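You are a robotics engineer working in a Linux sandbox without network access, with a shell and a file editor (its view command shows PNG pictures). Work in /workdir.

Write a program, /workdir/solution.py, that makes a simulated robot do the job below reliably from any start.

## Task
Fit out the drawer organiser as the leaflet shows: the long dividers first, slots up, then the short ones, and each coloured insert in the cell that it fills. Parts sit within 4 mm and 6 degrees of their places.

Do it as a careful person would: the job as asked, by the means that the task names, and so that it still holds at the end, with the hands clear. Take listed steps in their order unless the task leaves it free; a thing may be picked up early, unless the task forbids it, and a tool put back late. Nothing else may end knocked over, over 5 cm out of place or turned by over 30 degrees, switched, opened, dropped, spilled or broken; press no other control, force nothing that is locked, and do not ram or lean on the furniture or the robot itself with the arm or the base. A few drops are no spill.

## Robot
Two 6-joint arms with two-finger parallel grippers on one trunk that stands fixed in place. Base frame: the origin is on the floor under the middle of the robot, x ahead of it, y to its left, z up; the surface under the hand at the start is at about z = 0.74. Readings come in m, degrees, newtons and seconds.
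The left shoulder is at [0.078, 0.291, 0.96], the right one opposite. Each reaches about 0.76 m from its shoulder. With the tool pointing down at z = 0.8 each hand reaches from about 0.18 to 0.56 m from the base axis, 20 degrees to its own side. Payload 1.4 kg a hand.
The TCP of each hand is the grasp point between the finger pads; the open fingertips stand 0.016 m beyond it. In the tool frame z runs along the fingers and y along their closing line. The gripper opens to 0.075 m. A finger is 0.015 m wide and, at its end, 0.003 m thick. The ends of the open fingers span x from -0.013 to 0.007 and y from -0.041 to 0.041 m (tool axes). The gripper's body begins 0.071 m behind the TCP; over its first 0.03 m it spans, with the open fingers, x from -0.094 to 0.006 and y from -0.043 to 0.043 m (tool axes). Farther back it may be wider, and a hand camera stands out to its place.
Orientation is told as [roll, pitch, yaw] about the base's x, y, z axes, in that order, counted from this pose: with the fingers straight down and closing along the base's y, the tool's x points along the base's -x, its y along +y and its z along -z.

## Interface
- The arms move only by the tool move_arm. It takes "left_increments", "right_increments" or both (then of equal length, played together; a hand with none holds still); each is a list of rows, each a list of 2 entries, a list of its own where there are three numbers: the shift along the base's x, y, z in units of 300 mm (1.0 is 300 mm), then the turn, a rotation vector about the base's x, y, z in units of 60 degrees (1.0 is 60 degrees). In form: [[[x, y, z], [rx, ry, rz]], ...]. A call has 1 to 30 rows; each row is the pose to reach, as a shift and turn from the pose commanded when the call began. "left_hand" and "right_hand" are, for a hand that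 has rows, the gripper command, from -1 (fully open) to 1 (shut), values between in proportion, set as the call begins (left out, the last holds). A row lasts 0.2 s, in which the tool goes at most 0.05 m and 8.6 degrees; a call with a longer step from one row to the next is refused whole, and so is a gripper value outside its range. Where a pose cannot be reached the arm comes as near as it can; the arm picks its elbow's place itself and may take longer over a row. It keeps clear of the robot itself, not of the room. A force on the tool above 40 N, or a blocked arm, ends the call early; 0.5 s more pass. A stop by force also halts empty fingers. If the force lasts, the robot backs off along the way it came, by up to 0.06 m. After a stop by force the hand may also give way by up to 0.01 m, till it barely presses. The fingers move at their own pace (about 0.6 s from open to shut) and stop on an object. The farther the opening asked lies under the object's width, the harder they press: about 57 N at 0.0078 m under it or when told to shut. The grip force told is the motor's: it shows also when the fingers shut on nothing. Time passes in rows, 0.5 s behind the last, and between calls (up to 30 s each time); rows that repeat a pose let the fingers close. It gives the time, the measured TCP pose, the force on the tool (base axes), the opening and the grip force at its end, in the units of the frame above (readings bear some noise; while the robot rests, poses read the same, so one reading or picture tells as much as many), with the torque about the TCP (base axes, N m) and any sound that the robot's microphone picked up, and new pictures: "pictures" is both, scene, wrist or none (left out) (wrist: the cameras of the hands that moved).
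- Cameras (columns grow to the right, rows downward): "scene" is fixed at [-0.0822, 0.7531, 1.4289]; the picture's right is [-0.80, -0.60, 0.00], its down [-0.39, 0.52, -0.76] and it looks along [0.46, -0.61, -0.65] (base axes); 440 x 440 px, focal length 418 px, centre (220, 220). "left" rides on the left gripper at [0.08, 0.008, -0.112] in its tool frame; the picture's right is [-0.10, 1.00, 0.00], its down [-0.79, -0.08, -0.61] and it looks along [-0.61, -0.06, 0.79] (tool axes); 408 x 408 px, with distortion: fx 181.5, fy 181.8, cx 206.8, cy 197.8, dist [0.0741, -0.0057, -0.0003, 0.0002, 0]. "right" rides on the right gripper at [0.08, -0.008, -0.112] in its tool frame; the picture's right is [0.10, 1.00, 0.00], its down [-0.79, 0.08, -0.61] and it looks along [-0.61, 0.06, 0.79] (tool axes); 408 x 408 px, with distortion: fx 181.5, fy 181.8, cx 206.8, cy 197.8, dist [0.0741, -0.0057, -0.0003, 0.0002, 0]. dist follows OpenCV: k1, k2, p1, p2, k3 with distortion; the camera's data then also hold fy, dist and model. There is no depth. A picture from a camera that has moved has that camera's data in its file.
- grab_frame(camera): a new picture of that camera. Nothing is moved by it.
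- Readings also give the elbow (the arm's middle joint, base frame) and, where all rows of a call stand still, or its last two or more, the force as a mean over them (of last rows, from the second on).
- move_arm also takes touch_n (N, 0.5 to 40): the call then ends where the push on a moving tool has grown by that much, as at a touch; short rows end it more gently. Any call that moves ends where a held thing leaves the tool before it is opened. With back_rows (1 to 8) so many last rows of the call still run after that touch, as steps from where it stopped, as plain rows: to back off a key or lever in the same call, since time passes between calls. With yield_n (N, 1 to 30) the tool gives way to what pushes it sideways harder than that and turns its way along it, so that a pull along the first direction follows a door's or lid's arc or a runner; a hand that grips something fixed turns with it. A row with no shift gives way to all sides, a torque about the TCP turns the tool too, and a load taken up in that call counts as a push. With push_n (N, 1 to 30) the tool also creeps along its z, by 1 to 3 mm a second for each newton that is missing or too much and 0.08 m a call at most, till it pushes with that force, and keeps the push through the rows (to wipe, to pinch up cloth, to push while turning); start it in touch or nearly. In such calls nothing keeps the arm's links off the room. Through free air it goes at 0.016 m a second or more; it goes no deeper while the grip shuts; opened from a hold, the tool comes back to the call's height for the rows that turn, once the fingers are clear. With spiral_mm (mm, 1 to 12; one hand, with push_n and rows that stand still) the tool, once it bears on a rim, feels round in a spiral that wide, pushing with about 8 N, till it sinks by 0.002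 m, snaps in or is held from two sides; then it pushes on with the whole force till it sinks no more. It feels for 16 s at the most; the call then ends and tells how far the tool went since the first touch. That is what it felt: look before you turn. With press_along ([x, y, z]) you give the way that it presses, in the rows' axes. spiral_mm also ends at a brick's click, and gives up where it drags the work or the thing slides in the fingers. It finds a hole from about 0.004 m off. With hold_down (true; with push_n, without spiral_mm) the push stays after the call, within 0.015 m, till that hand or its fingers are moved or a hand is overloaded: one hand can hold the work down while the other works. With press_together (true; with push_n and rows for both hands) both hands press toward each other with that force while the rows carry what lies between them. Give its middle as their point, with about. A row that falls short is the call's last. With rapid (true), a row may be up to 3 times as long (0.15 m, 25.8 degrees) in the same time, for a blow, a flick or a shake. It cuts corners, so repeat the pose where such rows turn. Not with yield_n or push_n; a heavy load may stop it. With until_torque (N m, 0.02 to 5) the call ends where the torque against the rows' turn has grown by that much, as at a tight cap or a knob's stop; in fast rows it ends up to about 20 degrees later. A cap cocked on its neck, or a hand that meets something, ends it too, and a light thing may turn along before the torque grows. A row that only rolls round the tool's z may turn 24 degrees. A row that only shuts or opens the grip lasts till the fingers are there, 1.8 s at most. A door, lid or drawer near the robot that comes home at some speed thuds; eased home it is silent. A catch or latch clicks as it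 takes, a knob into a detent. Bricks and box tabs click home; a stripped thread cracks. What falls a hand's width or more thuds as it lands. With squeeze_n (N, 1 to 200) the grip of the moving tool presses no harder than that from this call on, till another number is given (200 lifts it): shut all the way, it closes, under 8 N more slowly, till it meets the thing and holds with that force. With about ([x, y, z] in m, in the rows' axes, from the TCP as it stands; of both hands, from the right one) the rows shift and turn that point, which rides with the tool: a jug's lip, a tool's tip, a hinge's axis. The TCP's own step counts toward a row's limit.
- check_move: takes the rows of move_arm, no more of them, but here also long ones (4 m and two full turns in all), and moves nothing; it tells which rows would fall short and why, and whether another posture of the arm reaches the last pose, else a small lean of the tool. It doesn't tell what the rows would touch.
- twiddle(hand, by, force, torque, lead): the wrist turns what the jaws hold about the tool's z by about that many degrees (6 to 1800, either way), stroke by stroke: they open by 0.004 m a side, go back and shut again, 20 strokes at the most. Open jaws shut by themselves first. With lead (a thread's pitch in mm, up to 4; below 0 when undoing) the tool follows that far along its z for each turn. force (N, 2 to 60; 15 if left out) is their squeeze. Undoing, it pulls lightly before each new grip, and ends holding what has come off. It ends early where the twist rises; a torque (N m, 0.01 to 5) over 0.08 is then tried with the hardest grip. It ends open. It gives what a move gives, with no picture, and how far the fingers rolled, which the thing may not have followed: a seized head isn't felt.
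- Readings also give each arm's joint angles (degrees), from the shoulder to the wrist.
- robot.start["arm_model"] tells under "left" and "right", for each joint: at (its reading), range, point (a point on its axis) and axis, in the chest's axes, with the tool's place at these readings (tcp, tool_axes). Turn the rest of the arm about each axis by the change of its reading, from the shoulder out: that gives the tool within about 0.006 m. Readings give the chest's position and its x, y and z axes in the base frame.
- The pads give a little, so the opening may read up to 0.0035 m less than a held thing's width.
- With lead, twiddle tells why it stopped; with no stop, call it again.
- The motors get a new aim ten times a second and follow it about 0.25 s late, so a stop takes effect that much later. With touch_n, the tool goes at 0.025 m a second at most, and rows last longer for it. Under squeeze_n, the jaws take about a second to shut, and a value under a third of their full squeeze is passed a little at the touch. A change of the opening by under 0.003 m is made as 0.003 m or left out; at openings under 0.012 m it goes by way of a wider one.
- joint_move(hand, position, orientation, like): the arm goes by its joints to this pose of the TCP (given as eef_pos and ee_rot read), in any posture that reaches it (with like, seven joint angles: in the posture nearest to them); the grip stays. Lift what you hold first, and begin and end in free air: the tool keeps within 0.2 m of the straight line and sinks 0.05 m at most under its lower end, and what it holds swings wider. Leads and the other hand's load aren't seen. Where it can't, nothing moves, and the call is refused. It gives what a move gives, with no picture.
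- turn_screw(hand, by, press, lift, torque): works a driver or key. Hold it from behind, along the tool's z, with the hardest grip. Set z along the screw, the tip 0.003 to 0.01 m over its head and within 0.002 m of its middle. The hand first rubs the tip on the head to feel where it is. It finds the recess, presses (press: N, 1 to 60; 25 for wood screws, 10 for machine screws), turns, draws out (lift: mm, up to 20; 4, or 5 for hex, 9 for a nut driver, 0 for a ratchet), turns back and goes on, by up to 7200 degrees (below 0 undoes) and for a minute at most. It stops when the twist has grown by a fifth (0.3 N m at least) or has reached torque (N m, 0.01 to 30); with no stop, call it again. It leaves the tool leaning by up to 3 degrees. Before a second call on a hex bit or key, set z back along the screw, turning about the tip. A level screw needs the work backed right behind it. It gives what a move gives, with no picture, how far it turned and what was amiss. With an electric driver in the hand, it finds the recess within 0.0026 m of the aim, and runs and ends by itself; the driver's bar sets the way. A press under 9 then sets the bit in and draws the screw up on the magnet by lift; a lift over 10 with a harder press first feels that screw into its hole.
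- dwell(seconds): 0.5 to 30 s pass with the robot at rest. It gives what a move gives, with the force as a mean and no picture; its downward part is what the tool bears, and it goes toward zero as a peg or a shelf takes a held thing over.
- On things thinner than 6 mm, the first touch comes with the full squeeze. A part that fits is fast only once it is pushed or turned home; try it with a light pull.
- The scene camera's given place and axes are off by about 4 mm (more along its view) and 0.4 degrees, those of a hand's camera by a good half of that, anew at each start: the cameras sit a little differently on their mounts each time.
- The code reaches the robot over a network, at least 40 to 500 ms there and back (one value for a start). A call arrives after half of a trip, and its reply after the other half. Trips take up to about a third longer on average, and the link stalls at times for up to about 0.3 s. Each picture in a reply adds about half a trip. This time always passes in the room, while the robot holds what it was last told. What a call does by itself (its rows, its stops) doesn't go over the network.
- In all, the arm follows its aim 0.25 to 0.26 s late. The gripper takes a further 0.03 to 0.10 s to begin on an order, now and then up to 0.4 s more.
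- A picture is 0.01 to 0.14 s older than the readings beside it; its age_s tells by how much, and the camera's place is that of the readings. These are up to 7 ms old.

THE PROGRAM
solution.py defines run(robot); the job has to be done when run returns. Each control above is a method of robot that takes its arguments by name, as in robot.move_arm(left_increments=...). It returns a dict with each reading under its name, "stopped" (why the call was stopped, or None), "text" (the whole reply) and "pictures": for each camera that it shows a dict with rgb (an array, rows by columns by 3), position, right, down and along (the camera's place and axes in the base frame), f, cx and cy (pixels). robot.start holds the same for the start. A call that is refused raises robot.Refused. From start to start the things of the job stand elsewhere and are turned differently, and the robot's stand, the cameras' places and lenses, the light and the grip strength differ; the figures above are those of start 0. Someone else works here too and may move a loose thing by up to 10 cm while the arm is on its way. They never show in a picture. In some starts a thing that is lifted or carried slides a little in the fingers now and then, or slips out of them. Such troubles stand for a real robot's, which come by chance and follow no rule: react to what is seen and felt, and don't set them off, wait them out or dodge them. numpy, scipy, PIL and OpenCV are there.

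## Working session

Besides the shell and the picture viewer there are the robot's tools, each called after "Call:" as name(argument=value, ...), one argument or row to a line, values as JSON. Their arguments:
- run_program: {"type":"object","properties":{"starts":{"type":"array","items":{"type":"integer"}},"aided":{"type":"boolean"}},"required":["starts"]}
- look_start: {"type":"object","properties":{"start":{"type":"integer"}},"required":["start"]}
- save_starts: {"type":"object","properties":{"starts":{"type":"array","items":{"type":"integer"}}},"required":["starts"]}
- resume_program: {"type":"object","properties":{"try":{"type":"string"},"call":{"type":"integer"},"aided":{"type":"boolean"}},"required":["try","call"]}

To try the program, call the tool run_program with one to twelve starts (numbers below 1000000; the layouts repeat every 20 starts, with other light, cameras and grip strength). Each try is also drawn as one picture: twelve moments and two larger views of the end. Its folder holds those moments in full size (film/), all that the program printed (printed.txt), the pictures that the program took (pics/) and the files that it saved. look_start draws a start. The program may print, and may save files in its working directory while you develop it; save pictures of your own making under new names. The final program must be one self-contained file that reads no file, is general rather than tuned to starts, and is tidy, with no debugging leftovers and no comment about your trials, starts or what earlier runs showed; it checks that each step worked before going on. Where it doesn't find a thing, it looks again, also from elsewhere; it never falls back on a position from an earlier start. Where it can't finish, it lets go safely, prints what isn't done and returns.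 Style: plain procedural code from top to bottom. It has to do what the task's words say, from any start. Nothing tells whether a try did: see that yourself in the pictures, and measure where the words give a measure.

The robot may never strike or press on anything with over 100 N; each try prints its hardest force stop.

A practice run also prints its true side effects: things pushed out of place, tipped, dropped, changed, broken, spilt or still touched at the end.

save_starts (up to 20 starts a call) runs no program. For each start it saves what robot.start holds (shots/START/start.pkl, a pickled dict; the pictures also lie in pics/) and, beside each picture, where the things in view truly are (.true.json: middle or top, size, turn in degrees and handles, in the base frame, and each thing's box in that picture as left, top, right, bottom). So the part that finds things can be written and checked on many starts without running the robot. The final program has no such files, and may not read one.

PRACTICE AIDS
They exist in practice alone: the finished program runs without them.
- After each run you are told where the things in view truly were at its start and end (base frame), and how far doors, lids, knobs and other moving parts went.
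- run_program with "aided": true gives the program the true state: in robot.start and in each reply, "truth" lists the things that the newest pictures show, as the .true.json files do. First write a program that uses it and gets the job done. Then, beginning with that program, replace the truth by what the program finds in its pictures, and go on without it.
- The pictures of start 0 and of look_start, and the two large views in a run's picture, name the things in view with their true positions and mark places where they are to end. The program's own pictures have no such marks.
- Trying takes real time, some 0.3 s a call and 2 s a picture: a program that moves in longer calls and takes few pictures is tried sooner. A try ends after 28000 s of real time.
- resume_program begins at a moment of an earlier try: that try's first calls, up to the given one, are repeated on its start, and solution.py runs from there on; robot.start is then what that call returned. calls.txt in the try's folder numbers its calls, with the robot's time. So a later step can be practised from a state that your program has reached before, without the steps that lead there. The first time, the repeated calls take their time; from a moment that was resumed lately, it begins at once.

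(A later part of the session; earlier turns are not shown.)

```bash
cd /workdir && python3 build.py final && wc solution.py && cat src/a_base.py src/b_shapes.py src/c_state.py
```

```text
  2071  12974 101895 solution.py
"""Fit out the drawer organiser: long dividers, short dividers, then the coloured inserts.

The hand cameras see everything. Edge models of the parts are matched to each picture, and one
Kalman filter keeps the poses of the parts, the grips and the errors of both arms up to date.
Lengths are in metres, angles in degrees, poses are 4 x 4 matrices in the base frame.
"""
from types import SimpleNamespace

import cv2
import numpy as np
from scipy.ndimage import gaussian_filter1d, maximum_filter1d
from scipy.optimize import linear_sum_assignment
from scipy.spatial.transform import Rotation

HANDS = ("left", "right")
OTHER = {"left": "right", "right": "left"}
SIDE = {"left": 1, "right": -1}
TABLE = 0.74


class Trouble(Exception):
    """A step did not work."""


# ---------------------------------------------------------------- poses

def shift(x=0.0, y=0.0, z=0.0):
    x, y, z = np.broadcast_arrays(x, y, z)
    pose = np.tile(np.eye(4), x.shape + (1, 1))
    pose[..., 0, 3], pose[..., 1, 3], pose[..., 2, 3] = x, y, z
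    return pose


def turn(axis, degrees):
    angle = np.radians(degrees)
    i, j = {"x": (1, 2), "y": (2, 0), "z": (0, 1)}[axis]
    pose = np.tile(np.eye(4), np.shape(angle) + (1, 1))
    pose[..., i, i] = pose[..., j, j] = np.cos(angle)
    pose[..., j, i] = np.sin(angle)
    pose[..., i, j] = -np.sin(angle)
    return pose


def invert(pose):
    back = np.array(pose)
    back[..., :3, :3] = np.swapaxes(pose[..., :3, :3], -1, -2)
    back[..., :3, 3:] = -back[..., :3, :3] @ pose[..., :3, 3:]
    return back


def from_twist(twist):
    """The pose for a shift and a rotation vector (radians)."""
    twist = np.asarray(twist, float)
    pose = shift(twist[..., 0], twist[..., 1], twist[..., 2])
    matrices = Rotation.from_rotvec(twist[..., 3:].reshape(-1, 3)).as_matrix()
    pose[..., :3, :3] = matrices.reshape(twist.shape[:-1] + (3, 3))
    return pose


def to_twist(pose):
    vectors = Rotation.from_matrix(pose[..., :3, :3].reshape(-1, 3, 3)).as_rotvec()
    return np.concatenate([pose[..., :3, 3], vectors.reshape(pose.shape[:-2] + (3,))], -1)


def carry(pose, points):
    return np.asarray(points) @ np.swapaxes(pose[..., :3, :3], -1, -2) + pose[..., None, :3, 3]


def heading(pose):
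    return np.degrees(np.arctan2(pose[..., 1, 0], pose[..., 0, 0]))


def lean(pose):
    return np.degrees(np.arccos(np.clip(pose[..., 2, 2], -1, 1)))


def length(vectors):
    return np.linalg.norm(vectors, axis=-1)


def spread(mm, degrees):
    """Standard deviations of a twist."""
    return np.r_[np.broadcast_to(mm, 3) / 1000, np.radians(np.broadcast_to(degrees, 3))]


# ---------------------------------------------------------------- the arms

DOWN = turn("y", 180)
LOWEST = np.array([-148, -88, 20, -88, 2, -118])
HIGHEST = np.array([173, 118, 175, 88, 178, 118])
STRAIGHT_ELBOW, BENT_WRIST = 34, 84
HOME = np.array([0, 2, 105, 62, 90, 0])
UPPER_ARM, FOREARM, FOREARM_ANGLE = 0.264, 0.25224, 13.761
LINK_MASSES = ((1, 1.47), (2, 0.98), (3, 0.47), (4, 0.4), (5, 0.7))
DEAD_BAND = np.array([0.13, 0.65, 0.42, 0.45, 0.35, 0.24])
BACKLASH = np.array([0.16, 0.03, 0.03, 0.04, 0.07, 0.06])
LEADS = np.outer((-1, 1), DEAD_BAND + BACKLASH)
STILL = 0.08

# What is unknown about an arm: zero of each joint, shift and tilt of its foot, seat of its camera,
# sag of four joints for each N m, and what is left over in each joint at the present posture.
ZERO, FOOT, SEAT, SAG, REST = slice(0, 6), slice(6, 11), slice(11, 17), slice(17, 21), slice(21, 27)
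ARM_GUESS = np.r_[0, 0.4, 0.2, np.zeros(7), -1.05, np.zeros(6), 0.04, 0.01, 0.38, 0.8, np.zeros(6)]
ARM_SPREAD = np.r_[0.6, 0.6, 0.6, 2.8, 1.8, 2.8, [0.0015] * 3, 0.25, 0.45,
                   spread([1.7, 1.7, 3.5], 0.2), 0.03, 0.06, 0.15, 0.2, [0.07] * 6]
MID_REACH = np.array([0, 30, 80, 68, 90, 0])


def shoulder(hand):
    return np.array([0.06, 0.3 * SIDE[hand], 0.96])


def links(hand, q):
    """The frames at the six joints and at the TCP."""
    side = SIDE[hand]
    frames = [shift(*shoulder(hand)) @ turn("z", -side * q[..., 0])]
    frames.append(frames[-1] @ shift(0.02) @ turn("y", q[..., 1]))
    frames.append(frames[-1] @ shift(z=UPPER_ARM) @ turn("y", q[..., 2] - 90))
    frames.append(frames[-1] @ shift(0.245, 0, 0.06) @ turn("y", q[..., 3] - 90))
    frames.append(frames[-1] @ shift(z=-0.074) @ turn("x", side * (q[..., 4] - 90)))
    frames.append(frames[-1] @ turn("z", side * q[..., 5]))
    frames.append(frames[-1] @ shift(-0.044, 0, -0.1663) @ DOWN)
    return frames


def tool_pose(hand, q):
    return links(hand, q)[-1]


def joints_for(hand, pose):
    """Joint angles for tool poses; NaN where they are too far away."""
    side = SIDE[hand]
    wrist = pose[..., :3, 3] - 0.044 * pose[..., :3, 0] - 0.1663 * pose[..., :3, 2] - shoulder(hand)
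    bearing = np.degrees(np.arctan2(wrist[..., 1], wrist[..., 0]))
    local = turn("z", -bearing) @ pose
    pitch = np.arctan2(-local[..., 0, 2], -local[..., 2, 2])
    out = length(wrist[..., :2]) - 0.02 + 0.074 * np.sin(pitch)
    up = wrist[..., 2] + 0.074 * np.cos(pitch)
    span = np.hypot(out, up)
    with np.errstate(invalid="ignore"):
        inner = np.arccos((UPPER_ARM ** 2 + span ** 2 - FOREARM ** 2) / (2 * UPPER_ARM * span))
        elbow = np.arccos((UPPER_ARM ** 2 + FOREARM ** 2 - span ** 2) / (2 * UPPER_ARM * FOREARM))
    q2 = 90 - np.degrees(np.arctan2(up, out) + inner)
    q3 = 180 + FOREARM_ANGLE - np.degrees(elbow)
    left_over = turn("y", -np.degrees(pitch)) @ local @ DOWN
    q5 = np.degrees(np.arctan2(-left_over[..., 1, 2], left_over[..., 2, 2]))
    q6 = np.degrees(np.arctan2(-left_over[..., 0, 1], left_over[..., 0, 0]))
    return np.stack([-side * bearing, q2, q3, np.degrees(pitch) - q2 - q3 + 180, 90 + side * q5, side * q6], -1)


def room_in_joints(q):
    """How many degrees the joint nearest to its end has left."""
    return np.nan_to_num(np.minimum(q - LOWEST, HIGHEST - q).min(-1), nan=-90.0)


def gravity_torques(hand, q):
    """The weight's torque on the second to fifth joint."""
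    frames = links(hand, q)
    at = [frame[..., :3, 3] for frame in frames]
    centres = {j: (at[j] + at[j + 1]) / 2 for j in (1, 2, 3)}
    centres[4], centres[5] = at[4], at[5] - 0.07 * frames[5][..., :3, 2]
    torques = []
    for j in range(1, 5):
        axis = frames[j][..., :3, 1] if j < 4 else SIDE[hand] * frames[j][..., :3, 0]
        moment = sum(mass * (centres[k] - at[j]) for k, mass in LINK_MASSES if k >= j)
        torques.append((np.cross(moment, [0, 0, -9.81]) * axis).sum(-1))
    return np.stack(torques, -1)


def joint_errors(hand, q, errors):
    total = errors[..., ZERO] + errors[..., REST] + 0 * q
    total[..., 1:5] += errors[..., SAG] * gravity_torques(hand, q)
    return total


def ease(hand, q, errors):
    """Like the room in the joints, by the read and the true angles, and short of a straight elbow or a much bent wrist."""
    both = np.array([q, q + joint_errors(hand, q, errors)])
    return np.fmin(room_in_joints(both), np.minimum(both[..., 2] - STRAIGHT_ELBOW, BENT_WRIST - both[..., 3])).min(0)


def foot_error(hand, errors):
    foot = np.moveaxis(errors[..., FOOT], -1, 0)
    at = shift(*shoulder(hand))
    return at @ shift(*foot[:3]) @ turn("x", foot[3]) @ turn("y", foot[4]) @ invert(at)


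def true_pose(hand, q, errors):
    """Where the tool truly is when the motors stand at q."""
    return foot_error(hand, errors) @ tool_pose(hand, q + joint_errors(hand, q, errors))


def arm_prior(hand):
    """The mean and the covariance of an arm's errors; at mid-reach they turn the tool, but hardly shift it."""
    ties = np.eye(len(ARM_GUESS))
    shifts = (true_pose(hand, MID_REACH, 1e-5 * ties) - tool_pose(hand, MID_REACH))[:, :3, 3].T / 1e-5
    shifts[:, REST] = shifts[:, FOOT][:, :3] = 0
    ties[FOOT][:3] -= shifts
    return ties @ ARM_GUESS, ties @ np.diag(ARM_SPREAD ** 2) @ ties.T


def motors_for(hand, pose, errors):
    """Where the motors have to stand for the tool to be truly at this pose."""
    q = joints_for(hand, invert(foot_error(hand, errors)) @ pose)
    return q - joint_errors(hand, q, errors)


def reading_pose(reply, hand):
    pose = shift(*reply[hand + "_eef_pos"])
    pose[:3, :3] = Rotation.from_euler("xyz", reply[hand + "_ee_rot"], degrees=True).as_matrix()
    return pose @ DOWN


def joints_of(reply, hand):
    """The pose is read more finely than the joints; near a straight elbow the joints' own readings are better."""
    told, q = np.delete(reply[hand + "_joint angles"], 2), joints_for(hand, reading_pose(reply, hand))
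    return q if np.abs(q - told).max() < 0.25 else told


def picture_pose(picture):
    pose = shift(*picture["position"])
    u, _, v = np.linalg.svd(np.array([picture["right"], picture["down"], picture["along"]]).T)
    pose[:3, :3] = u @ v
    return pose


# ---------------------------------------------------------------- the parts (sizes in mm)

CASE = dict(outer=(165, 120), inner=(155, 110), top=58, floor=8, feet=1.7, groove=3.35, mouth=5.3, lead=5, depth=4)
SHORT_PLACES = (-100, -29, 56)
LONG_PLACES = (-56, 19)
DIVIDER = dict(long=158, short=113, height=25, thickness=3, slot=3.35, mouth=5.3, lead=5, bottom=0, corner=2)
RACK = dict(half=(165, 120), top=9, clip_in=28, clip_length=10, clip_gap=4, clip_width=6, clip_top=25)
RACK_ROWS = (("long", 96), ("long", 48), ("short", 0), ("short", -48), ("short", -96))
INSERT = dict(height=34, wall=2.6, round=4, foot=3)
INSERTS = {"red": ((24.5, 42.5), (-129, 66)), "blue": ((31, 24), (-64.5, -84.5)),
           "yellow": ((38, 33), (13.5, -18.5)), "green": ((46.5, 24), (107, -84.5))}
CORNERS = np.array([(-1, -1), (1, -1), (1, 1), (-1, 1)])


def make_shape(edges, boxes, hull, colour):
    """Weighted points along the edges, the boxes that hide them, and fewer boxes to keep clear of.

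    A rounded edge is given by the axis of its rounding and by the bulge from there to its crest.
    """
    bulges = np.array([edge[3] if len(edge) > 3 else (0, 0, 0) for edge in edges]) / 1000
    ends = np.array([edge[:2] for edge in edges], float) / 1000
    along = ends[:, 1] - ends[:, 0]
    counts = np.maximum(1, np.round(length(along) / 0.004)).astype(int)
    index = np.repeat(np.arange(len(edges)), counts)
    part = np.concatenate([(np.arange(n) + 0.5) / n for n in counts])
    boxes, hull = (np.sort(np.array(pairs, float), 1) / 1000 for pairs in (boxes, hull))
    bounds = np.array([boxes[:, 0].min(0), boxes[:, 1].max(0)])
    ticks = [np.linspace(low + 0.003, high - 0.003, 1 + round((high - low) / 0.025)) for low, high in bounds.T]
    return SimpleNamespace(points=ends[index, 0] + part[:, None] * along[index], edge=index, colour=colour,
                           tangents=(along / length(along)[:, None])[index], boxes=boxes, hull=hull, bounds=bounds,
                           weights=np.array([edge[2] for edge in edges])[index], bulges=bulges[index],
                           skin=np.stack(np.meshgrid(*ticks), -1).reshape(-1, 3))


def outline(half, z, weight, trim=0):
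    """The four sides of a level rectangle."""
    edges = []
    for a, b in zip(CORNERS, np.roll(CORNERS, -1, 0)):
        cut = trim * (b - a) / 2
        edges.append(((*(a * half + cut), z), (*(b * half - cut), z), weight))
    return edges


def uprights(half, low, high, weight):
    return [((*corner, low), (*corner, high), weight) for corner in CORNERS * half]


def case_shape():
    c = SimpleNamespace(**CASE)
    edges = (outline(c.outer, c.top, 1) + outline(c.outer, c.feet, 0.5) + uprights(c.outer, c.feet, c.top, 1)
             + uprights(c.inner, c.floor, c.top, 0.3))
    boxes = [((-c.outer[0], -c.outer[1], c.feet), (*c.outer, c.floor))]
    hull = list(boxes)
    for axis, grooves in ((0, SHORT_PLACES), (1, LONG_PLACES)):
        face, back, neck = c.inner[1 - axis], c.outer[1 - axis], c.top - c.lead
        for side in (-1, 1):
            def at(along, across, z):
                return (along, side * across, z) if axis == 0 else (side * across, along, z)
            boxes.append((at(-c.outer[axis], face + c.depth, c.feet), at(c.outer[axis], back, c.top)))
            hull.append((at(-c.outer[axis], face, c.feet), at(c.outer[axis], back, c.top)))
            stops = (-c.inner[axis], *grooves, c.inner[axis])
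            for a, b in zip(stops, stops[1:]):
                narrow = (a + c.groove * (a in grooves), b - c.groove * (b in grooves))
                wide = (a + c.mouth * (a in grooves), b - c.mouth * (b in grooves))
                boxes.append((at(narrow[0], face, c.feet), at(narrow[1], back, neck)))
                boxes.append((at(wide[0], face, c.feet), at(wide[1], back, c.top)))
                edges.append((at(wide[0], face, c.top), at(wide[1], face, c.top), 0.7))
                edges.append((at(narrow[0], face, c.floor), at(narrow[1], face, c.floor), 0.2))
            for middle in grooves:
                for lip in (-1, 1):
                    flank, mouth = middle + lip * c.groove, middle + lip * c.mouth
                    edges.append((at(flank, face, c.floor), at(flank, face, neck), 0.8))
                    edges.append((at(flank, face + c.depth, c.floor), at(flank, face + c.depth, neck), 0.3))
                    edges.append((at(mouth, face, c.top), at(mouth, face + c.depth, c.top), 0.3))
    return make_shape(edges, boxes, hull, "wood")


def divider_shape(kind):
    d = SimpleNamespace(**DIVIDER)
    half, top = DIVIDER[kind], d.height
    slots, up = (SHORT_PLACES, 1) if kind == "long" else (LONG_PLACES, -1)
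    path = [(half - d.corner, top), (half, top - d.corner), (half, d.corner - top), (half - d.corner, -top)]
    path += [(-x, z) for x, z in path[::-1]]
    for middle in slots:
        flank = [(d.mouth, top), (d.slot, top - d.lead), (d.slot, d.bottom)]
        path += [(middle - x, z) for x, z in flank] + [(middle + x, z) for x, z in flank[::-1]]
    edges = []
    for (xa, za), (xb, zb) in zip(path, path[1:] + path[:1]):
        weight = 1 if np.hypot(xb - xa, zb - za) > 10 else 0.3
        edges += [((xa, y, up * za), (xb, y, up * zb), weight) for y in (-d.thickness, d.thickness)]
        edges.append(((xa, -d.thickness, up * za), (xa, d.thickness, up * za), 0.3))
    boxes = [((-half, -d.thickness, up * (d.corner - top)), (half, d.thickness, up * d.bottom)),
             ((d.corner - half, -d.thickness, -up * top), (half - d.corner, d.thickness, up * d.bottom))]
    stops = (-half, *slots, half)
    for a, b in zip(stops, stops[1:]):
        for in_slot, at_end, z in ((d.slot, 0, top - d.lead), (d.mouth, d.corner, top)):
            boxes.append(((a + (in_slot if a in slots else at_end), -d.thickness, 0),
                          (b - (in_slot if b in slots else at_end), d.thickness, up * z)))
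    return make_shape(edges, boxes, [((-half, -d.thickness, -top), (half, d.thickness, top))], "wood")


def rack_shape():
    r = SimpleNamespace(**RACK)
    edges = outline(r.half, r.top, 1) + outline(r.half, 0, 0.5) + uprights(r.half, 0, r.top, 0.5)
    boxes = [((-r.half[0], -r.half[1], 0), (*r.half, r.top))]
    for kind, y in RACK_ROWS:
        for end, side in CORNERS:
            x = end * (DIVIDER[kind] - r.clip_in)
            boxes.append(((x - r.clip_length, y + side * r.clip_gap, r.top),
                          (x + r.clip_length, y + side * (r.clip_gap + r.clip_width), r.clip_top)))
    return make_shape(edges, boxes, boxes[:1] + [(np.add(low, (0, 0, 4)), np.add(high, (0, 0, 4))) for low, high in boxes[1:]], "wood")


def insert_shape(colour):
    i = SimpleNamespace(**INSERT)
    outer = np.array(INSERTS[colour][0])
    inner, square, waist = outer - i.wall, outer - 0.3 * i.round, i.foot - i.height
    edges = outline(outer, i.height, 1, i.round) + outline(inner, i.height, 1, i.round - 1)
    edges += [(*edge, i.foot * np.array([*way, -1]) / np.sqrt(2))
              for edge, way in zip(outline(outer - i.foot, waist, 1, 1), ((0, -1), (1, 0), (0, 1), (-1, 0)))]
    edges += [(*edge, i.round * np.array([*way, 0]) / np.sqrt(2))
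              for edge, way in zip(uprights(outer - i.round, waist, i.height, 0.7), CORNERS)]
    boxes = [((*(0.6 * i.foot - outer), -i.height), (*(outer - 0.6 * i.foot), waist))]
    for side in (-1, 1):
        boxes.append(((side * inner[0], -square[1], waist), (side * square[0], square[1], i.height)))
        boxes.append(((-square[0], side * inner[1], waist), (square[0], side * square[1], i.height)))
    return make_shape(edges, boxes, boxes, colour)


def corners(part):
    """The four lower corners of a part, then the four upper ones."""
    return np.array([(*corner, z) for z in part.shape.bounds[:, 2] for corner in CORNERS * part.shape.bounds[1, :2]])


def seat_pose(kind, place=None):
    """The pose of a part in the case."""
    if kind == "long":
        return shift(0, place / 1000, (CASE["floor"] + DIVIDER["height"]) / 1000)
    if kind == "short":
        return shift(place / 1000, 0, (CASE["floor"] + DIVIDER["height"]) / 1000) @ turn("z", 90)
    return shift(*np.array([*INSERTS[kind][1], CASE["floor"] + INSERT["height"]]) / 1000)


# ---------------------------------------------------------------- what is known

TABLE_TOP = ((0.1, -1.0, 0.5), (1.2, 1.0, TABLE))
SLAB = ((-0.2, -0.46, 0.79), (0.164, 0.46, 0.91))
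LEAFLET = ((0, -0.26, 0), (0.2, 0.26, 0.33))
MAST = ((-0.07, -0.04, 0.8), (0.02, 0.04, 1.6))
TRUNK = [(np.eye(4), np.array([box])) for box in (SLAB, MAST)]


def new_world(robot):
    size = len(HANDS) * len(ARM_GUESS)
    w = SimpleNamespace(robot=robot, things=[], arms={}, tables={}, dragged=np.zeros(3), area=None, troubles=0,
                        mean=np.zeros(size), cov=np.zeros((size, size)), random=np.random.default_rng(0),
                        furniture=[(np.eye(4), np.array([TABLE_TOP]))] + TRUNK)
    for i, hand in enumerate(HANDS):
        pose = reading_pose(robot.start, hand)
        q = joints_for(hand, pose)
        w.arms[hand] = SimpleNamespace(
            q=q, slack=np.zeros(6), aim=q.copy(), leads=LEADS.copy(), visited=[], shunned=np.zeros((0, 6)),
            opening=robot.start[hand + "_opening"], lens=robot.start["pictures"][hand],
            mount=invert(pose) @ picture_pose(robot.start["pictures"][hand]),
            slot=slice(i * len(ARM_GUESS), (i + 1) * len(ARM_GUESS)))
    forget_arms(w)
    w.case, w.rack = add_thing(w, "case", case_shape()), add_thing(w, "rack", rack_shape())
    w.dividers = [add_thing(w, kind, divider_shape(kind)) for kind, _ in RACK_ROWS]
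    w.inserts = [add_thing(w, colour, insert_shape(colour)) for colour in INSERTS]
    w.kinds = {kind: [part for part in w.things if part.name == kind] for kind in ("long", "short", *INSERTS)}
    w.seats = [SimpleNamespace(kind=kind, stage=kind, tries=0, goals=[seat_pose(kind, place)])
               for kind, places in (("long", LONG_PLACES), ("short", SHORT_PLACES)) for place in places]
    w.seats += [SimpleNamespace(kind=colour, stage="inserts", tries=0, goals=seat_pose(colour) @ turn("z", [0, 180]))
                for colour in INSERTS]
    for divider, (_, y) in zip(w.dividers, RACK_ROWS):
        pose = shift(0, y / 1000, (RACK["top"] + DIVIDER["height"]) / 1000)
        put(w, divider, pose, doubt_about(spread([1, 0.5, 0.1], [1, 0.05, 0.2])), w.rack)
    return w


def add_thing(w, name, shape):
    """A thing's pose counts from its parent: the base (None), a hand or another thing."""
    thing = SimpleNamespace(name=name, shape=shape, pose=None, parent=None, last=None, origin=None, votes=0,
                            slot=slice(len(w.mean), len(w.mean) + 6))
    w.mean = np.r_[w.mean, np.zeros(6)]
    w.cov = np.pad(w.cov, (0, 6))
    w.things.append(thing)
    return thing


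def doubt_about(deviations, frame=np.eye(4)):
    """The covariance of a thing's twist, for deviations along and about the axes of a frame on it."""
    slopes = to_twist(frame @ from_twist(1e-5 * np.eye(6)) @ invert(frame)).T / 1e-5
    return slopes @ np.diag(deviations ** 2) @ slopes.T


def put(w, thing, pose, doubt, parent=None):
    """Forget what was known of a thing's pose."""
    thing.pose, thing.parent = pose, parent
    w.mean[thing.slot] = 0
    w.cov[thing.slot] = w.cov[:, thing.slot] = 0
    w.cov[thing.slot, thing.slot] = doubt


def forget(w, thing):
    """The thing is lost; it will be sought around its last place."""
    if is_found(thing):
        thing.last = pose_of(w, thing)
    put(w, thing, None, 0)


def forget_arms(w):
    for hand, arm in w.arms.items():
        w.cov[arm.slot] = w.cov[:, arm.slot] = 0
        w.mean[arm.slot], w.cov[arm.slot, arm.slot] = arm_prior(hand)


def loosen(w, thing, doubt):
    w.cov[thing.slot, thing.slot] += doubt


def pose_of(w, what, state=None):
    """The best guess for a thing or for a hand's tool, or the poses for a stack of states."""
    state = w.mean if state is None else state
    if what is None:
        return np.eye(4)
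    if isinstance(what, str):
        arm = w.arms[what]
        return true_pose(what, arm.q + arm.slack, state[..., arm.slot])
    return pose_of(w, what.parent, state) @ what.pose @ from_twist(state[..., what.slot])


def camera_pose(w, hand, state=None):
    state = w.mean if state is None else state
    arm = w.arms[hand]
    return pose_of(w, hand, state) @ arm.mount @ from_twist(state[..., arm.slot][..., SEAT])


def is_held(thing):
    return isinstance(thing.parent, str)


def is_found(thing):
    return thing.pose is not None and (thing.parent is None or is_held(thing) or is_found(thing.parent))


def within(w, thing, frame):
    return invert(pose_of(w, frame)) @ pose_of(w, thing)


def hand_down(w, thing, parent, doubt):
    """The thing stays where it is, but from now on it goes with another parent."""
    put(w, thing, within(w, thing, parent), doubt, parent)


def children(w, parent):
    return [thing for thing in w.things if thing.parent is parent or is_held(thing) and thing.parent == parent]


def note_joints(w, hand, q):
    """The arm has moved: the part of its error that no model explains is drawn anew."""
    arm = w.arms[hand]
    keep = 0.45 * np.exp(-np.abs(q - arm.q).max() / 30)
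    arm.q, arm.slack = q, -BACKLASH * np.tanh((arm.aim - q) / 0.15)
    rest = np.arange(len(w.mean))[arm.slot][REST]
    w.mean[rest] *= keep
    w.cov[rest] *= keep
    w.cov[:, rest] *= keep
    w.cov[rest, rest] += (1 - keep ** 2) * ARM_SPREAD[REST] ** 2


def sight(w, hand, thing):
    """The thing's pose from a camera, and how that pose turns on each number of the state."""
    states = w.mean + np.vstack([np.zeros(len(w.mean)), 1e-5 * np.eye(len(w.mean))])
    poses = invert(camera_pose(w, hand, states)) @ pose_of(w, thing, states)
    return poses[0], to_twist(invert(poses[0]) @ poses[1:]).T / 1e-5


def learn(w, view, thing, match):
    """One iterated Kalman update with a thing's pose as a camera saw it."""
    before = w.mean.copy()
    for _ in range(3):
        pose, slopes = sight(w, view.hand, thing)
        step = to_twist(invert(pose) @ match.pose) + slopes @ (w.mean - before)
        gain = w.cov @ slopes.T @ np.linalg.inv(np.eye(6) + match.information @ slopes @ w.cov @ slopes.T)
        w.mean = before + gain @ (match.information @ step + match.pull)
    w.cov -= gain @ match.information @ slopes @ w.cov
    w.cov = (w.cov + w.cov.T) / 2
    view.camera = camera_pose(w, view.hand)
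```

```bash
cd /workdir && cat src/d_vision.py src/e_body.py
```

```text
# ---------------------------------------------------------------- pictures

FINGER = np.array([(0.008, -0.001, 0.018), (0.008, 0.004, 0.018), (-0.014, 0.004, 0.018), (-0.014, -0.001, 0.018),
                   (0.007, 0.028, -0.066), (0.007, -0.001, -0.066), (-0.06, -0.001, -0.066), (-0.06, 0.028, -0.066)])
PALM = np.array([(x, y, z) for x in (0.008, -0.094) for y in (-0.055, 0.055) for z in (-0.064, -0.105)])


def ramp(value, low, high):
    return np.clip((value - low) / (high - low), 0, 1)


def project(lens, points):
    """Pixels for points in the camera's frame."""
    flat = points[..., :2] / np.maximum(points[..., 2:], 1e-3)
    k1, k2, p1, p2 = lens["dist"][:4]
    x, y = flat[..., 0], flat[..., 1]
    r2 = np.minimum(x * x + y * y, 6)
    gain = 1 + k1 * r2 + k2 * r2 * r2
    return np.stack([(x * gain + 2 * p1 * x * y + p2 * (r2 + 2 * x * x)) * lens["f"] + lens["cx"] - 0.5,
                     (y * gain + 2 * p2 * x * y + p1 * (r2 + 2 * y * y)) * lens["fy"] + lens["cy"] - 0.5], -1)


def pick_pixels(image, pixels, mode=cv2.INTER_LINEAR):
    """The image at a two-dimensional array of pixels; zero outside."""
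    pixels = np.clip(pixels, -50, 1000).astype(np.float32)
    return cv2.remap(image, pixels[..., 0], pixels[..., 1], mode)


def free_pixels(w, hand, opening):
    """One where the camera is not looking at its own gripper."""
    arm = w.arms[hand]
    free = np.ones(arm.lens["rgb"].shape[:2], np.float32)
    finger = FINGER + [0, opening / 2, 0]
    for part in (finger, finger * [1, -1, 1], PALM):
        pixels = project(arm.lens, carry(invert(arm.mount), part))
        cv2.fillConvexPoly(free, cv2.convexHull(np.round(pixels).astype(np.int32)), 0)
    free[int(0.72 * len(free)):] = 0
    free[0] = free[:, 0] = free[:, -1] = 0
    return cv2.erode(free, np.ones((5, 5)))


def make_view(w, hand, picture):
    """Balance a picture on the grey of the gripper and sort its pixels by colour."""
    rgb = picture["rgb"].astype(np.float32)
    grey = rgb[350:400, 180:240].mean((0, 1))
    rgb *= grey.mean() / grey
    soft = np.log(cv2.GaussianBlur(rgb, (0, 0), 0.8) + 8)
    warm, deep = soft[..., 0] - soft[..., 1], soft[..., 1] - soft[..., 2]
    colours = {"red": ramp(warm - 0.5 * deep, 0.35, 0.6), "green": ramp(-warm + 0.5 * deep, 0.25, 0.45) * ramp(-warm, 0.05, 0.2),
               "blue": ramp(-deep, 0.15, 0.35), "yellow": ramp(deep - 2 * warm, 0.3, 0.55) * ramp(-warm, 0.1, -0.02)}
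    plastic = np.maximum.reduce(list(colours.values()))
    glaring = picture["rgb"][..., 0] > 250
    colours["wood"] = ramp(warm + deep, 0.16, 0.3) * np.maximum(ramp(warm, 0.02, 0.08), glaring) * (1 - plastic)
    return SimpleNamespace(hand=hand, lens=picture, rgb=cv2.GaussianBlur(rgb, (0, 0), 0.5), colours=colours,
                           free=free_pixels(w, hand, w.arms[hand].opening), camera=camera_pose(w, hand),
                           other_arm=standing_balls(w, OTHER[hand]))


def first_hit(origin, rays, shape):
    """How far each ray goes till it meets the shape (all in the shape's frame)."""
    def entries(boxes, directions):
        steps = (boxes[None] - origin) / np.where(directions == 0, 1e-9, directions)[:, None, None]
        near, far = steps.min(2).max(2), steps.max(2).min(2)
        return np.where((near < far) & (far > 0), near, np.inf).min(1)
    distance = entries(shape.bounds[None], rays)
    close = np.isfinite(distance)
    distance[close] = entries(shape.boxes, rays[close])
    return distance


def nearest_hit(solids, rays):
    """How far each ray from the camera goes till it meets one of these posed shapes."""
    return np.min([first_hit(invert(at)[:3, 3], rays @ at[:3, :3], shape) for at, shape in solids], 0)


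def hidden(points, centres, radii):
    """Which points lie behind a ball, all in the camera's frame."""
    distance = length(points)[..., None]
    ahead = points / distance @ np.swapaxes(centres, -1, -2)
    return ((length(centres)[..., None, :] ** 2 - ahead ** 2 < radii ** 2) & (ahead > 0) & (ahead - radii < distance)).any(-1)


def visible_edges(w, view, group, pose):
    """The edge points of a group of things that the camera can see, with the group's first at this pose."""
    back = invert(pose_of(w, group[0]))
    frames = [back @ pose_of(w, thing) for thing in group]
    points = np.vstack([carry(frame, thing.shape.points) for frame, thing in zip(frames, group)])
    tangents = np.vstack([thing.shape.tangents @ frame[:3, :3].T for frame, thing in zip(frames, group)])
    weights = np.concatenate([thing.shape.weights for thing in group])
    edge = np.concatenate([thing.shape.edge + 200 * i for i, thing in enumerate(group)])
    bulges = np.vstack([thing.shape.bulges @ frame[:3, :3].T for frame, thing in zip(frames, group)])
    across = np.cross(points - invert(pose)[:3, 3], tangents)
    across *= (length(bulges) * np.sign((across * bulges).sum(1)) / (length(across) + 1e-12))[:, None]
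    points += np.where(((across * bulges).sum(1) > 0.68 * length(bulges) ** 2)[:, None], across, bulges)
    seen = carry(pose, points)
    pixels = project(view.lens, seen)
    keep = np.flatnonzero((seen[:, 2] > 0.03) & (pick_pixels(view.free, pixels[None])[0] > 0.99))
    distance = length(seen)
    rays = seen / distance[:, None]

    own = [(pose @ frame, thing.shape) for frame, thing in zip(frames, group)]
    others = [(invert(view.camera) @ pose_of(w, thing), thing.shape) for thing in w.things
              if is_found(thing) and not any(thing is member for member in group)]

    keep = keep[nearest_hit(own + others, rays[keep]) > distance[keep] - 0.0015]
    keep = keep[~hidden(seen[keep], carry(invert(view.camera), view.other_arm[0]), view.other_arm[1])]

    along = project(view.lens, carry(pose, points[keep] + 1e-4 * tangents[keep])) - pixels[keep]
    normals = along[:, ::-1] * [1, -1] / (length(along)[:, None] + 1e-12)
    sideways = np.cross(rays[keep], tangents[keep] @ pose[:3, :3].T)
    sideways *= (np.sign(((project(view.lens, seen[keep] + 1e-4 * sideways) - pixels[keep]) * normals).sum(1))
                 / (length(sideways) + 1e-12))[:, None]
    beside = np.stack([nearest_hit(own, rays[keep] + side * 0.008 * sideways) for side in (-1, 1)], 1)
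    faint = (beside.max(1) < distance[keep] + 0.012) & (group[0].name in INSERTS)
    return SimpleNamespace(points=points[keep], normals=normals, edge=edge[keep], solid=np.isfinite(beside),
                           weights=weights[keep] * np.minimum(1, length(along) * 20) * np.where(faint, 0.25, 1),
                           colour=np.array([thing.shape.colour for thing in group])[edge[keep] // 200])


def edge_slopes(view, edges, pose):
    """Where the edge points lie in the picture, and how far a twist of the thing moves them across their edges."""
    pixels = project(view.lens, carry(pose @ from_twist(np.vstack([np.zeros(6), 1e-5 * np.eye(6)])), edges.points))
    return pixels[0], ((pixels[1:] - pixels[0]) * edges.normals).sum(-1).T / 1e-5


def edge_profiles(view, edges, pixels, reach):
    """Across each edge point, in half pixels: the contrast, and how well an edge there would suit the model."""
    offsets = np.arange(-2 * reach - 4, 2 * reach + 5) / 2
    line = pixels[:, None] + offsets[None, :, None] * edges.normals[:, None]
    along = (edges.normals[:, ::-1] * [1, -1])[:, None]
    rgb = sum(pick_pixels(view.rgb, line + step * along, cv2.INTER_CUBIC) for step in (-1, 0, 1)) / 3
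    contrast = length(rgb[:, 2:] - rgb[:, :-2])
    light = rgb[:, 2:-2].mean(2) + 40
    contrast, peak = contrast[:, 1:-1], (contrast[:, 1:-1] >= contrast[:, :-2]) & (contrast[:, 1:-1] > contrast[:, 2:])
    own = np.zeros(line.shape[:2], np.float32)
    for colour in set(edges.colour):
        own[edges.colour == colour] = pick_pixels(view.colours[colour], line[edges.colour == colour])
    sides = np.stack([own[:, :-6], own[:, 6:]], -1)
    solid = edges.solid[:, None]
    inside = (sides * solid).sum(-1) / np.maximum(solid.sum(-1), 1) + ~solid.any(-1)
    outside = ((1 - sides) * ~solid).sum(-1) / np.maximum((~solid).sum(-1), 1)
    strength = (contrast / light) ** 2
    suit = (peak * strength / (strength + 0.07 ** 2) * (pick_pixels(view.free, line[:, 2:-2]) > 0.99))[:, 1:-1]
    return contrast, suit * np.minimum(1, 0.1 + 1.3 * inside), 1 + outside


def search_twist(w, slopes, scores, reach, centre, cov, prior):
    """The twist that lays most edge points on edges, by drawing ever closer around the best draws."""
    rows = np.arange(len(slopes))
    for _ in range(7):
        draws = centre + w.random.standard_normal((900, 6)) @ np.linalg.cholesky(cov + 1e-14 * np.eye(6)).T
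        offsets = 2 * draws @ slopes.T
        blur = max(1.0, 0.3 * np.median(offsets.std(0)))
        soft = gaussian_filter1d(maximum_filter1d(scores, 2 * int(blur) + 1, axis=1), blur, axis=1)
        index = np.clip(np.round(offsets).astype(int) + 2 * reach + 1, 0, scores.shape[1] - 1)
        total = soft[rows, index].sum(1) - prior(draws)
        best = draws[np.argsort(-total)[:60]]
        centre, cov = best.mean(0), 1.3 * np.cov(best.T) + 0.03 * cov
    return centre


def expect(w, hand, thing):
    """The pose in which a camera should see a thing, and its covariance."""
    pose, slopes = sight(w, hand, thing)
    return pose, slopes @ w.cov @ slopes.T + doubt_about(spread(0.02, 0.005))


def match_edges(w, view, group, start, cov):
    """Lay a group's edges on the picture, near this pose from the camera; None if too little is in view."""
    certainty = np.linalg.inv(cov)
    pose = start

    for scale in (1.3, 0.5):
        edges = visible_edges(w, view, group, pose)
        if edges.weights.sum() < 8:
            return None
        pixels, slopes = edge_slopes(view, edges, pose)
        doubt = scale * np.percentile(np.sqrt(((slopes @ cov) * slopes).sum(1)), 80)
        if doubt < 0.6:
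            break
        reach = int(min(3 * doubt + 3, 45))
        _, suit, bonus = edge_profiles(view, edges, pixels, reach)
        chosen = w.random.permutation(len(pixels))[:500]
        weights = edges.weights[chosen] * min(60, edges.weights.sum()) / edges.weights[chosen].sum()
        gone = to_twist(invert(start) @ pose)
        pose = pose @ from_twist(search_twist(
            w, slopes[chosen], (suit * bonus)[chosen] * weights[:, None], reach, np.zeros(6), scale ** 2 * cov,
            lambda draws: 0.5 * (((draws + gone) @ certainty) * (draws + gone)).sum(1)))

    for width in (1.5, 1.0, 0.8):
        if width >= 1:
            edges = visible_edges(w, view, group, pose)
        if edges.weights.sum() < 8:
            return None
        pixels, slopes = edge_slopes(view, edges, pose)
        contrast, suit, bonus = edge_profiles(view, edges, pixels, 3)
        offsets = (np.arange(suit.shape[1]) - suit.shape[1] // 2) / 2
        rows, best = np.arange(len(suit)), (suit * bonus * np.exp(-0.5 * (offsets / width) ** 2)).argmax(1)
        before, top, after = (contrast[rows, best + k] for k in range(3))
        found = offsets[best] + np.clip(0.25 * (before - after) / np.minimum(before - 2 * top + after, -1e-6), -0.25, 0.25)
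        trust = edges.weights * suit[rows, best]
        on_edge = np.bincount(edges.edge, trust)[edges.edge]
        variance = 0.25 ** 2 + 0.5 * on_edge * (0.15 ** 2 + (0.00012 * length(slopes[:, :3])) ** 2)
        gone, step = to_twist(invert(start) @ pose), np.zeros(6)
        for _ in range(4):
            weights = trust / variance / (1 + ((found - slopes @ step) / (0.5 * width)) ** 2) ** 2
            information = slopes.T @ (slopes * weights[:, None])
            step = np.linalg.solve(information + certainty, slopes.T @ (weights * found) - certainty @ gone)
        pose = pose @ from_twist(step)

    misses = found - slopes @ step
    gone = gone + step
    score = (trust * np.exp(-0.5 * (misses / 0.6) ** 2)).sum()
    return SimpleNamespace(pose=pose, information=information, pull=slopes.T @ (weights * misses), score=score,
                           quality=score / edges.weights.sum(), merit=score - 0.25 * edges.weights.sum(),
                           surprise=gone @ certainty @ gone,
                           edges=edges, misses=misses, trust=trust)


# ---------------------------------------------------------------- keeping clear

# Balls (x, y, z, radius in mm) that cover a finger, the rest of the hand, and the links behind it.
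FINGER_BALLS = np.array([(-8, 2, 11, 5), (2, 2, 11, 5), (-12, 3, -2, 7), (0, 3, -2, 7), (-22, 6, -20, 10), (-4, 6, -20, 10),
                         (-33, 9, -38, 12), (-7, 9, -38, 12), (-47, 13, -56, 15), (-9, 13, -56, 15),
                         (-82, 11, -76, 15)]) / 1000
HAND_BALLS = np.array([(x, y, -88, 22) for x in (-76, -44, -12) for y in (-28, 28)]
                      + [(-44, 0, -120, 38), (-44, 0, -165, 45), (10, 0, -130, 14), (35, 0, -128, 12), (58, 0, -126, 12),
                         (86, 0, -122, 27)]) / 1000
LINK_BALLS = {1: np.array([(0, 0, z, 52) for z in (0, 90, 175)]) / 1000,
              2: np.array([(0, 0, 0, 55), (45, 0, 50, 52), (105, 0, 60, 42), (160, 0, 60, 40), (205, 0, 60, 40),
                           (245, 0, 60, 48)]) / 1000,
              3: np.array([(35, 0, -30, 38), (55, 0, -74, 42)]) / 1000}
HAND_RADII = np.r_[FINGER_BALLS[:, 3], FINGER_BALLS[:, 3], HAND_BALLS[:, 3]]
HAND = slice(0, len(HAND_RADII))
UPPER = slice(HAND.stop, HAND.stop + len(LINK_BALLS[1]))
LINKS = slice(HAND.stop + 1, None)
BERTH = np.r_[np.zeros(HAND.stop - 1), 0.005, [0.014] * sum(len(balls) for balls in LINK_BALLS.values())]
READY = 0.026


def hand_balls(tools, openings):
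    """Centres and radii for a hand at these tool poses."""
    finger = FINGER_BALLS[:, :3] + np.multiply.outer(openings, [0, 0.5, 0])[..., None, :]
    body = np.broadcast_to(HAND_BALLS[:, :3], finger.shape[:-2] + (len(HAND_BALLS), 3))
    return carry(tools, np.concatenate([finger, finger * [1, -1, 1], body], -2)), HAND_RADII


def arm_balls(w, hand, q, openings, truly=True):
    """Centres and radii for an arm whose motors stand at q, truly or as the robot reckons."""
    errors = w.mean[w.arms[hand].slot] * truly
    frames = [foot_error(hand, errors) @ frame for frame in links(hand, q + joint_errors(hand, q, errors))]
    sets = [hand_balls(frames[6], openings)] + [(carry(frames[k], balls[:, :3]), balls[:, 3]) for k, balls in LINK_BALLS.items()]
    return np.concatenate([centres for centres, _ in sets], -2), np.concatenate([radii for _, radii in sets])


def standing_balls(w, hand):
    return arm_balls(w, hand, w.arms[hand].q, w.arms[hand].opening)


def some(balls, which):
    return balls[0][..., which, :], balls[1][which]


def ball_gap(first, second):
    """The narrowest gap between two sets of balls."""
    (a, a_radii), (b, b_radii) = first, second
    squares = (a * a).sum(-1)[..., :, None] + (b * b).sum(-1)[..., None, :] - 2 * a @ np.swapaxes(b, -1, -2)
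    return (np.sqrt(np.maximum(squares, 0)) - a_radii[:, None] - b_radii).min((-1, -2))


def arms_gap(w, hand, q, opening, other_q, other_opening):
    """The gap between the two arms, truly or as the robot reckons; it gives links and cameras a wide berth."""
    true, reckoned = ([arm_balls(w, hand, q, opening, truly), arm_balls(w, OTHER[hand], other_q, other_opening, truly)]
                      for truly in (True, False))
    return np.minimum(ball_gap(*true), ball_gap(*[(centres, radii + BERTH) for centres, radii in reckoned]))


def box_gap(balls, solids):
    """The narrowest gap between balls and solids, each a pose with boxes; no more than 0.05 m is told."""
    centres, radii = balls[0], np.broadcast_to(balls[1], balls[0].shape[:-1])
    gaps = np.full(radii.shape, 0.05)
    for pose, boxes in solids:
        local = (centres - pose[:3, 3]) @ pose[:3, :3]
        near = (np.maximum(boxes[:, 0].min(0) - local, local - boxes[:, 1].max(0)).max(-1) < radii + gaps)
        beyond = np.maximum(boxes[:, 0] - local[near][:, None], local[near][:, None] - boxes[:, 1])
        distance = length(np.maximum(beyond, 0)) + np.minimum(beyond.max(-1), 0)
        gaps[near] = np.minimum(gaps[near], distance.min(-1) - radii[near])
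    return gaps.min(-1)


def arm_gap(balls, solids):
    """How near an arm comes to these solids or to itself."""
    return np.min([box_gap(some(balls, HAND), solids), box_gap(some(balls, LINKS), solids),
                   ball_gap(some(balls, HAND), some(balls, UPPER))], 0)


def things_about(w, but=()):
    """Every thing that has been found, as a solid."""
    return [(pose_of(w, thing), thing.shape.hull) for thing in w.things
            if is_found(thing) and not any(thing is other for other in but)]


def surroundings(w, but=()):
    return w.furniture + things_about(w, but)


def part_balls(part, poses):
    return carry(poses, part.shape.skin), np.full(len(part.shape.skin), 0.003)


def clearance(w, hand, q):
    """How near an arm, with what it holds, comes to anything when its motors stand at q."""
    arm, other, load = w.arms[hand], w.arms[OTHER[hand]], children(w, hand)
    own, solids, other_arm = arm_balls(w, hand, q, arm.opening), surroundings(w, but=load), standing_balls(w, OTHER[hand])
    gaps = [arm_gap(own, solids), arms_gap(w, hand, q, arm.opening, other.q, other.opening),
            arm_gap(arm_balls(w, hand, q, arm.opening, truly=False), TRUNK)]
    for part in load:
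        balls = part_balls(part, true_pose(hand, q, w.mean[arm.slot]) @ within(w, part, hand))
        gaps += [box_gap(balls, solids), ball_gap(balls, other_arm), ball_gap(balls, some(own, UPPER))]
    return np.min(gaps, 0)


def find_path(w, hand, goal, margin=0.025):
    """Joint angles to pass on a clear way to the goal, or None."""
    start = w.arms[hand].q
    at_ends = np.minimum(clearance(w, hand, np.array([start, goal])) - 0.002, margin)

    def is_clear(a, b):
        steps = np.linspace(a, b, 2 + int(np.abs(b - a).max() / 2.5))
        from_ends = np.abs(steps[:, None] - [start, goal]).max(-1)
        needed = np.minimum(margin, (at_ends + 0.0006 * np.maximum(from_ends - 4, 0)).min(1))
        return (clearance(w, hand, steps) >= needed).all()

    if is_clear(start, goal):
        return [goal]
    vias = np.vstack([start + w.random.uniform(0, 1, (300, 1)) * (goal - start) + w.random.normal(0, scale, (300, 6))
                      for scale in (8, 16, 32)] + [HOME + w.random.normal(0, 15, (100, 6))])
    vias = vias[ease(hand, vias, w.mean[w.arms[hand].slot]) > 2]
    vias = vias[clearance(w, hand, vias) > margin]
    vias = vias[np.argsort(length(vias - start) + length(vias - goal))]
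    from_start, to_goal = [], []
    for via in np.vstack([vias[:30], vias[30::6]]):
        if is_clear(start, via):
            from_start.append(via)
            if is_clear(via, goal):
                return [via, goal]
        elif is_clear(via, goal):
            to_goal.append(via)
    pairs = sorted(((a, b) for a in from_start[:12] for b in to_goal[:12]), key=lambda pair: length(pair[0] - pair[1]))
    return next(([a, b, goal] for a, b in pairs if is_clear(a, b)), None)
```

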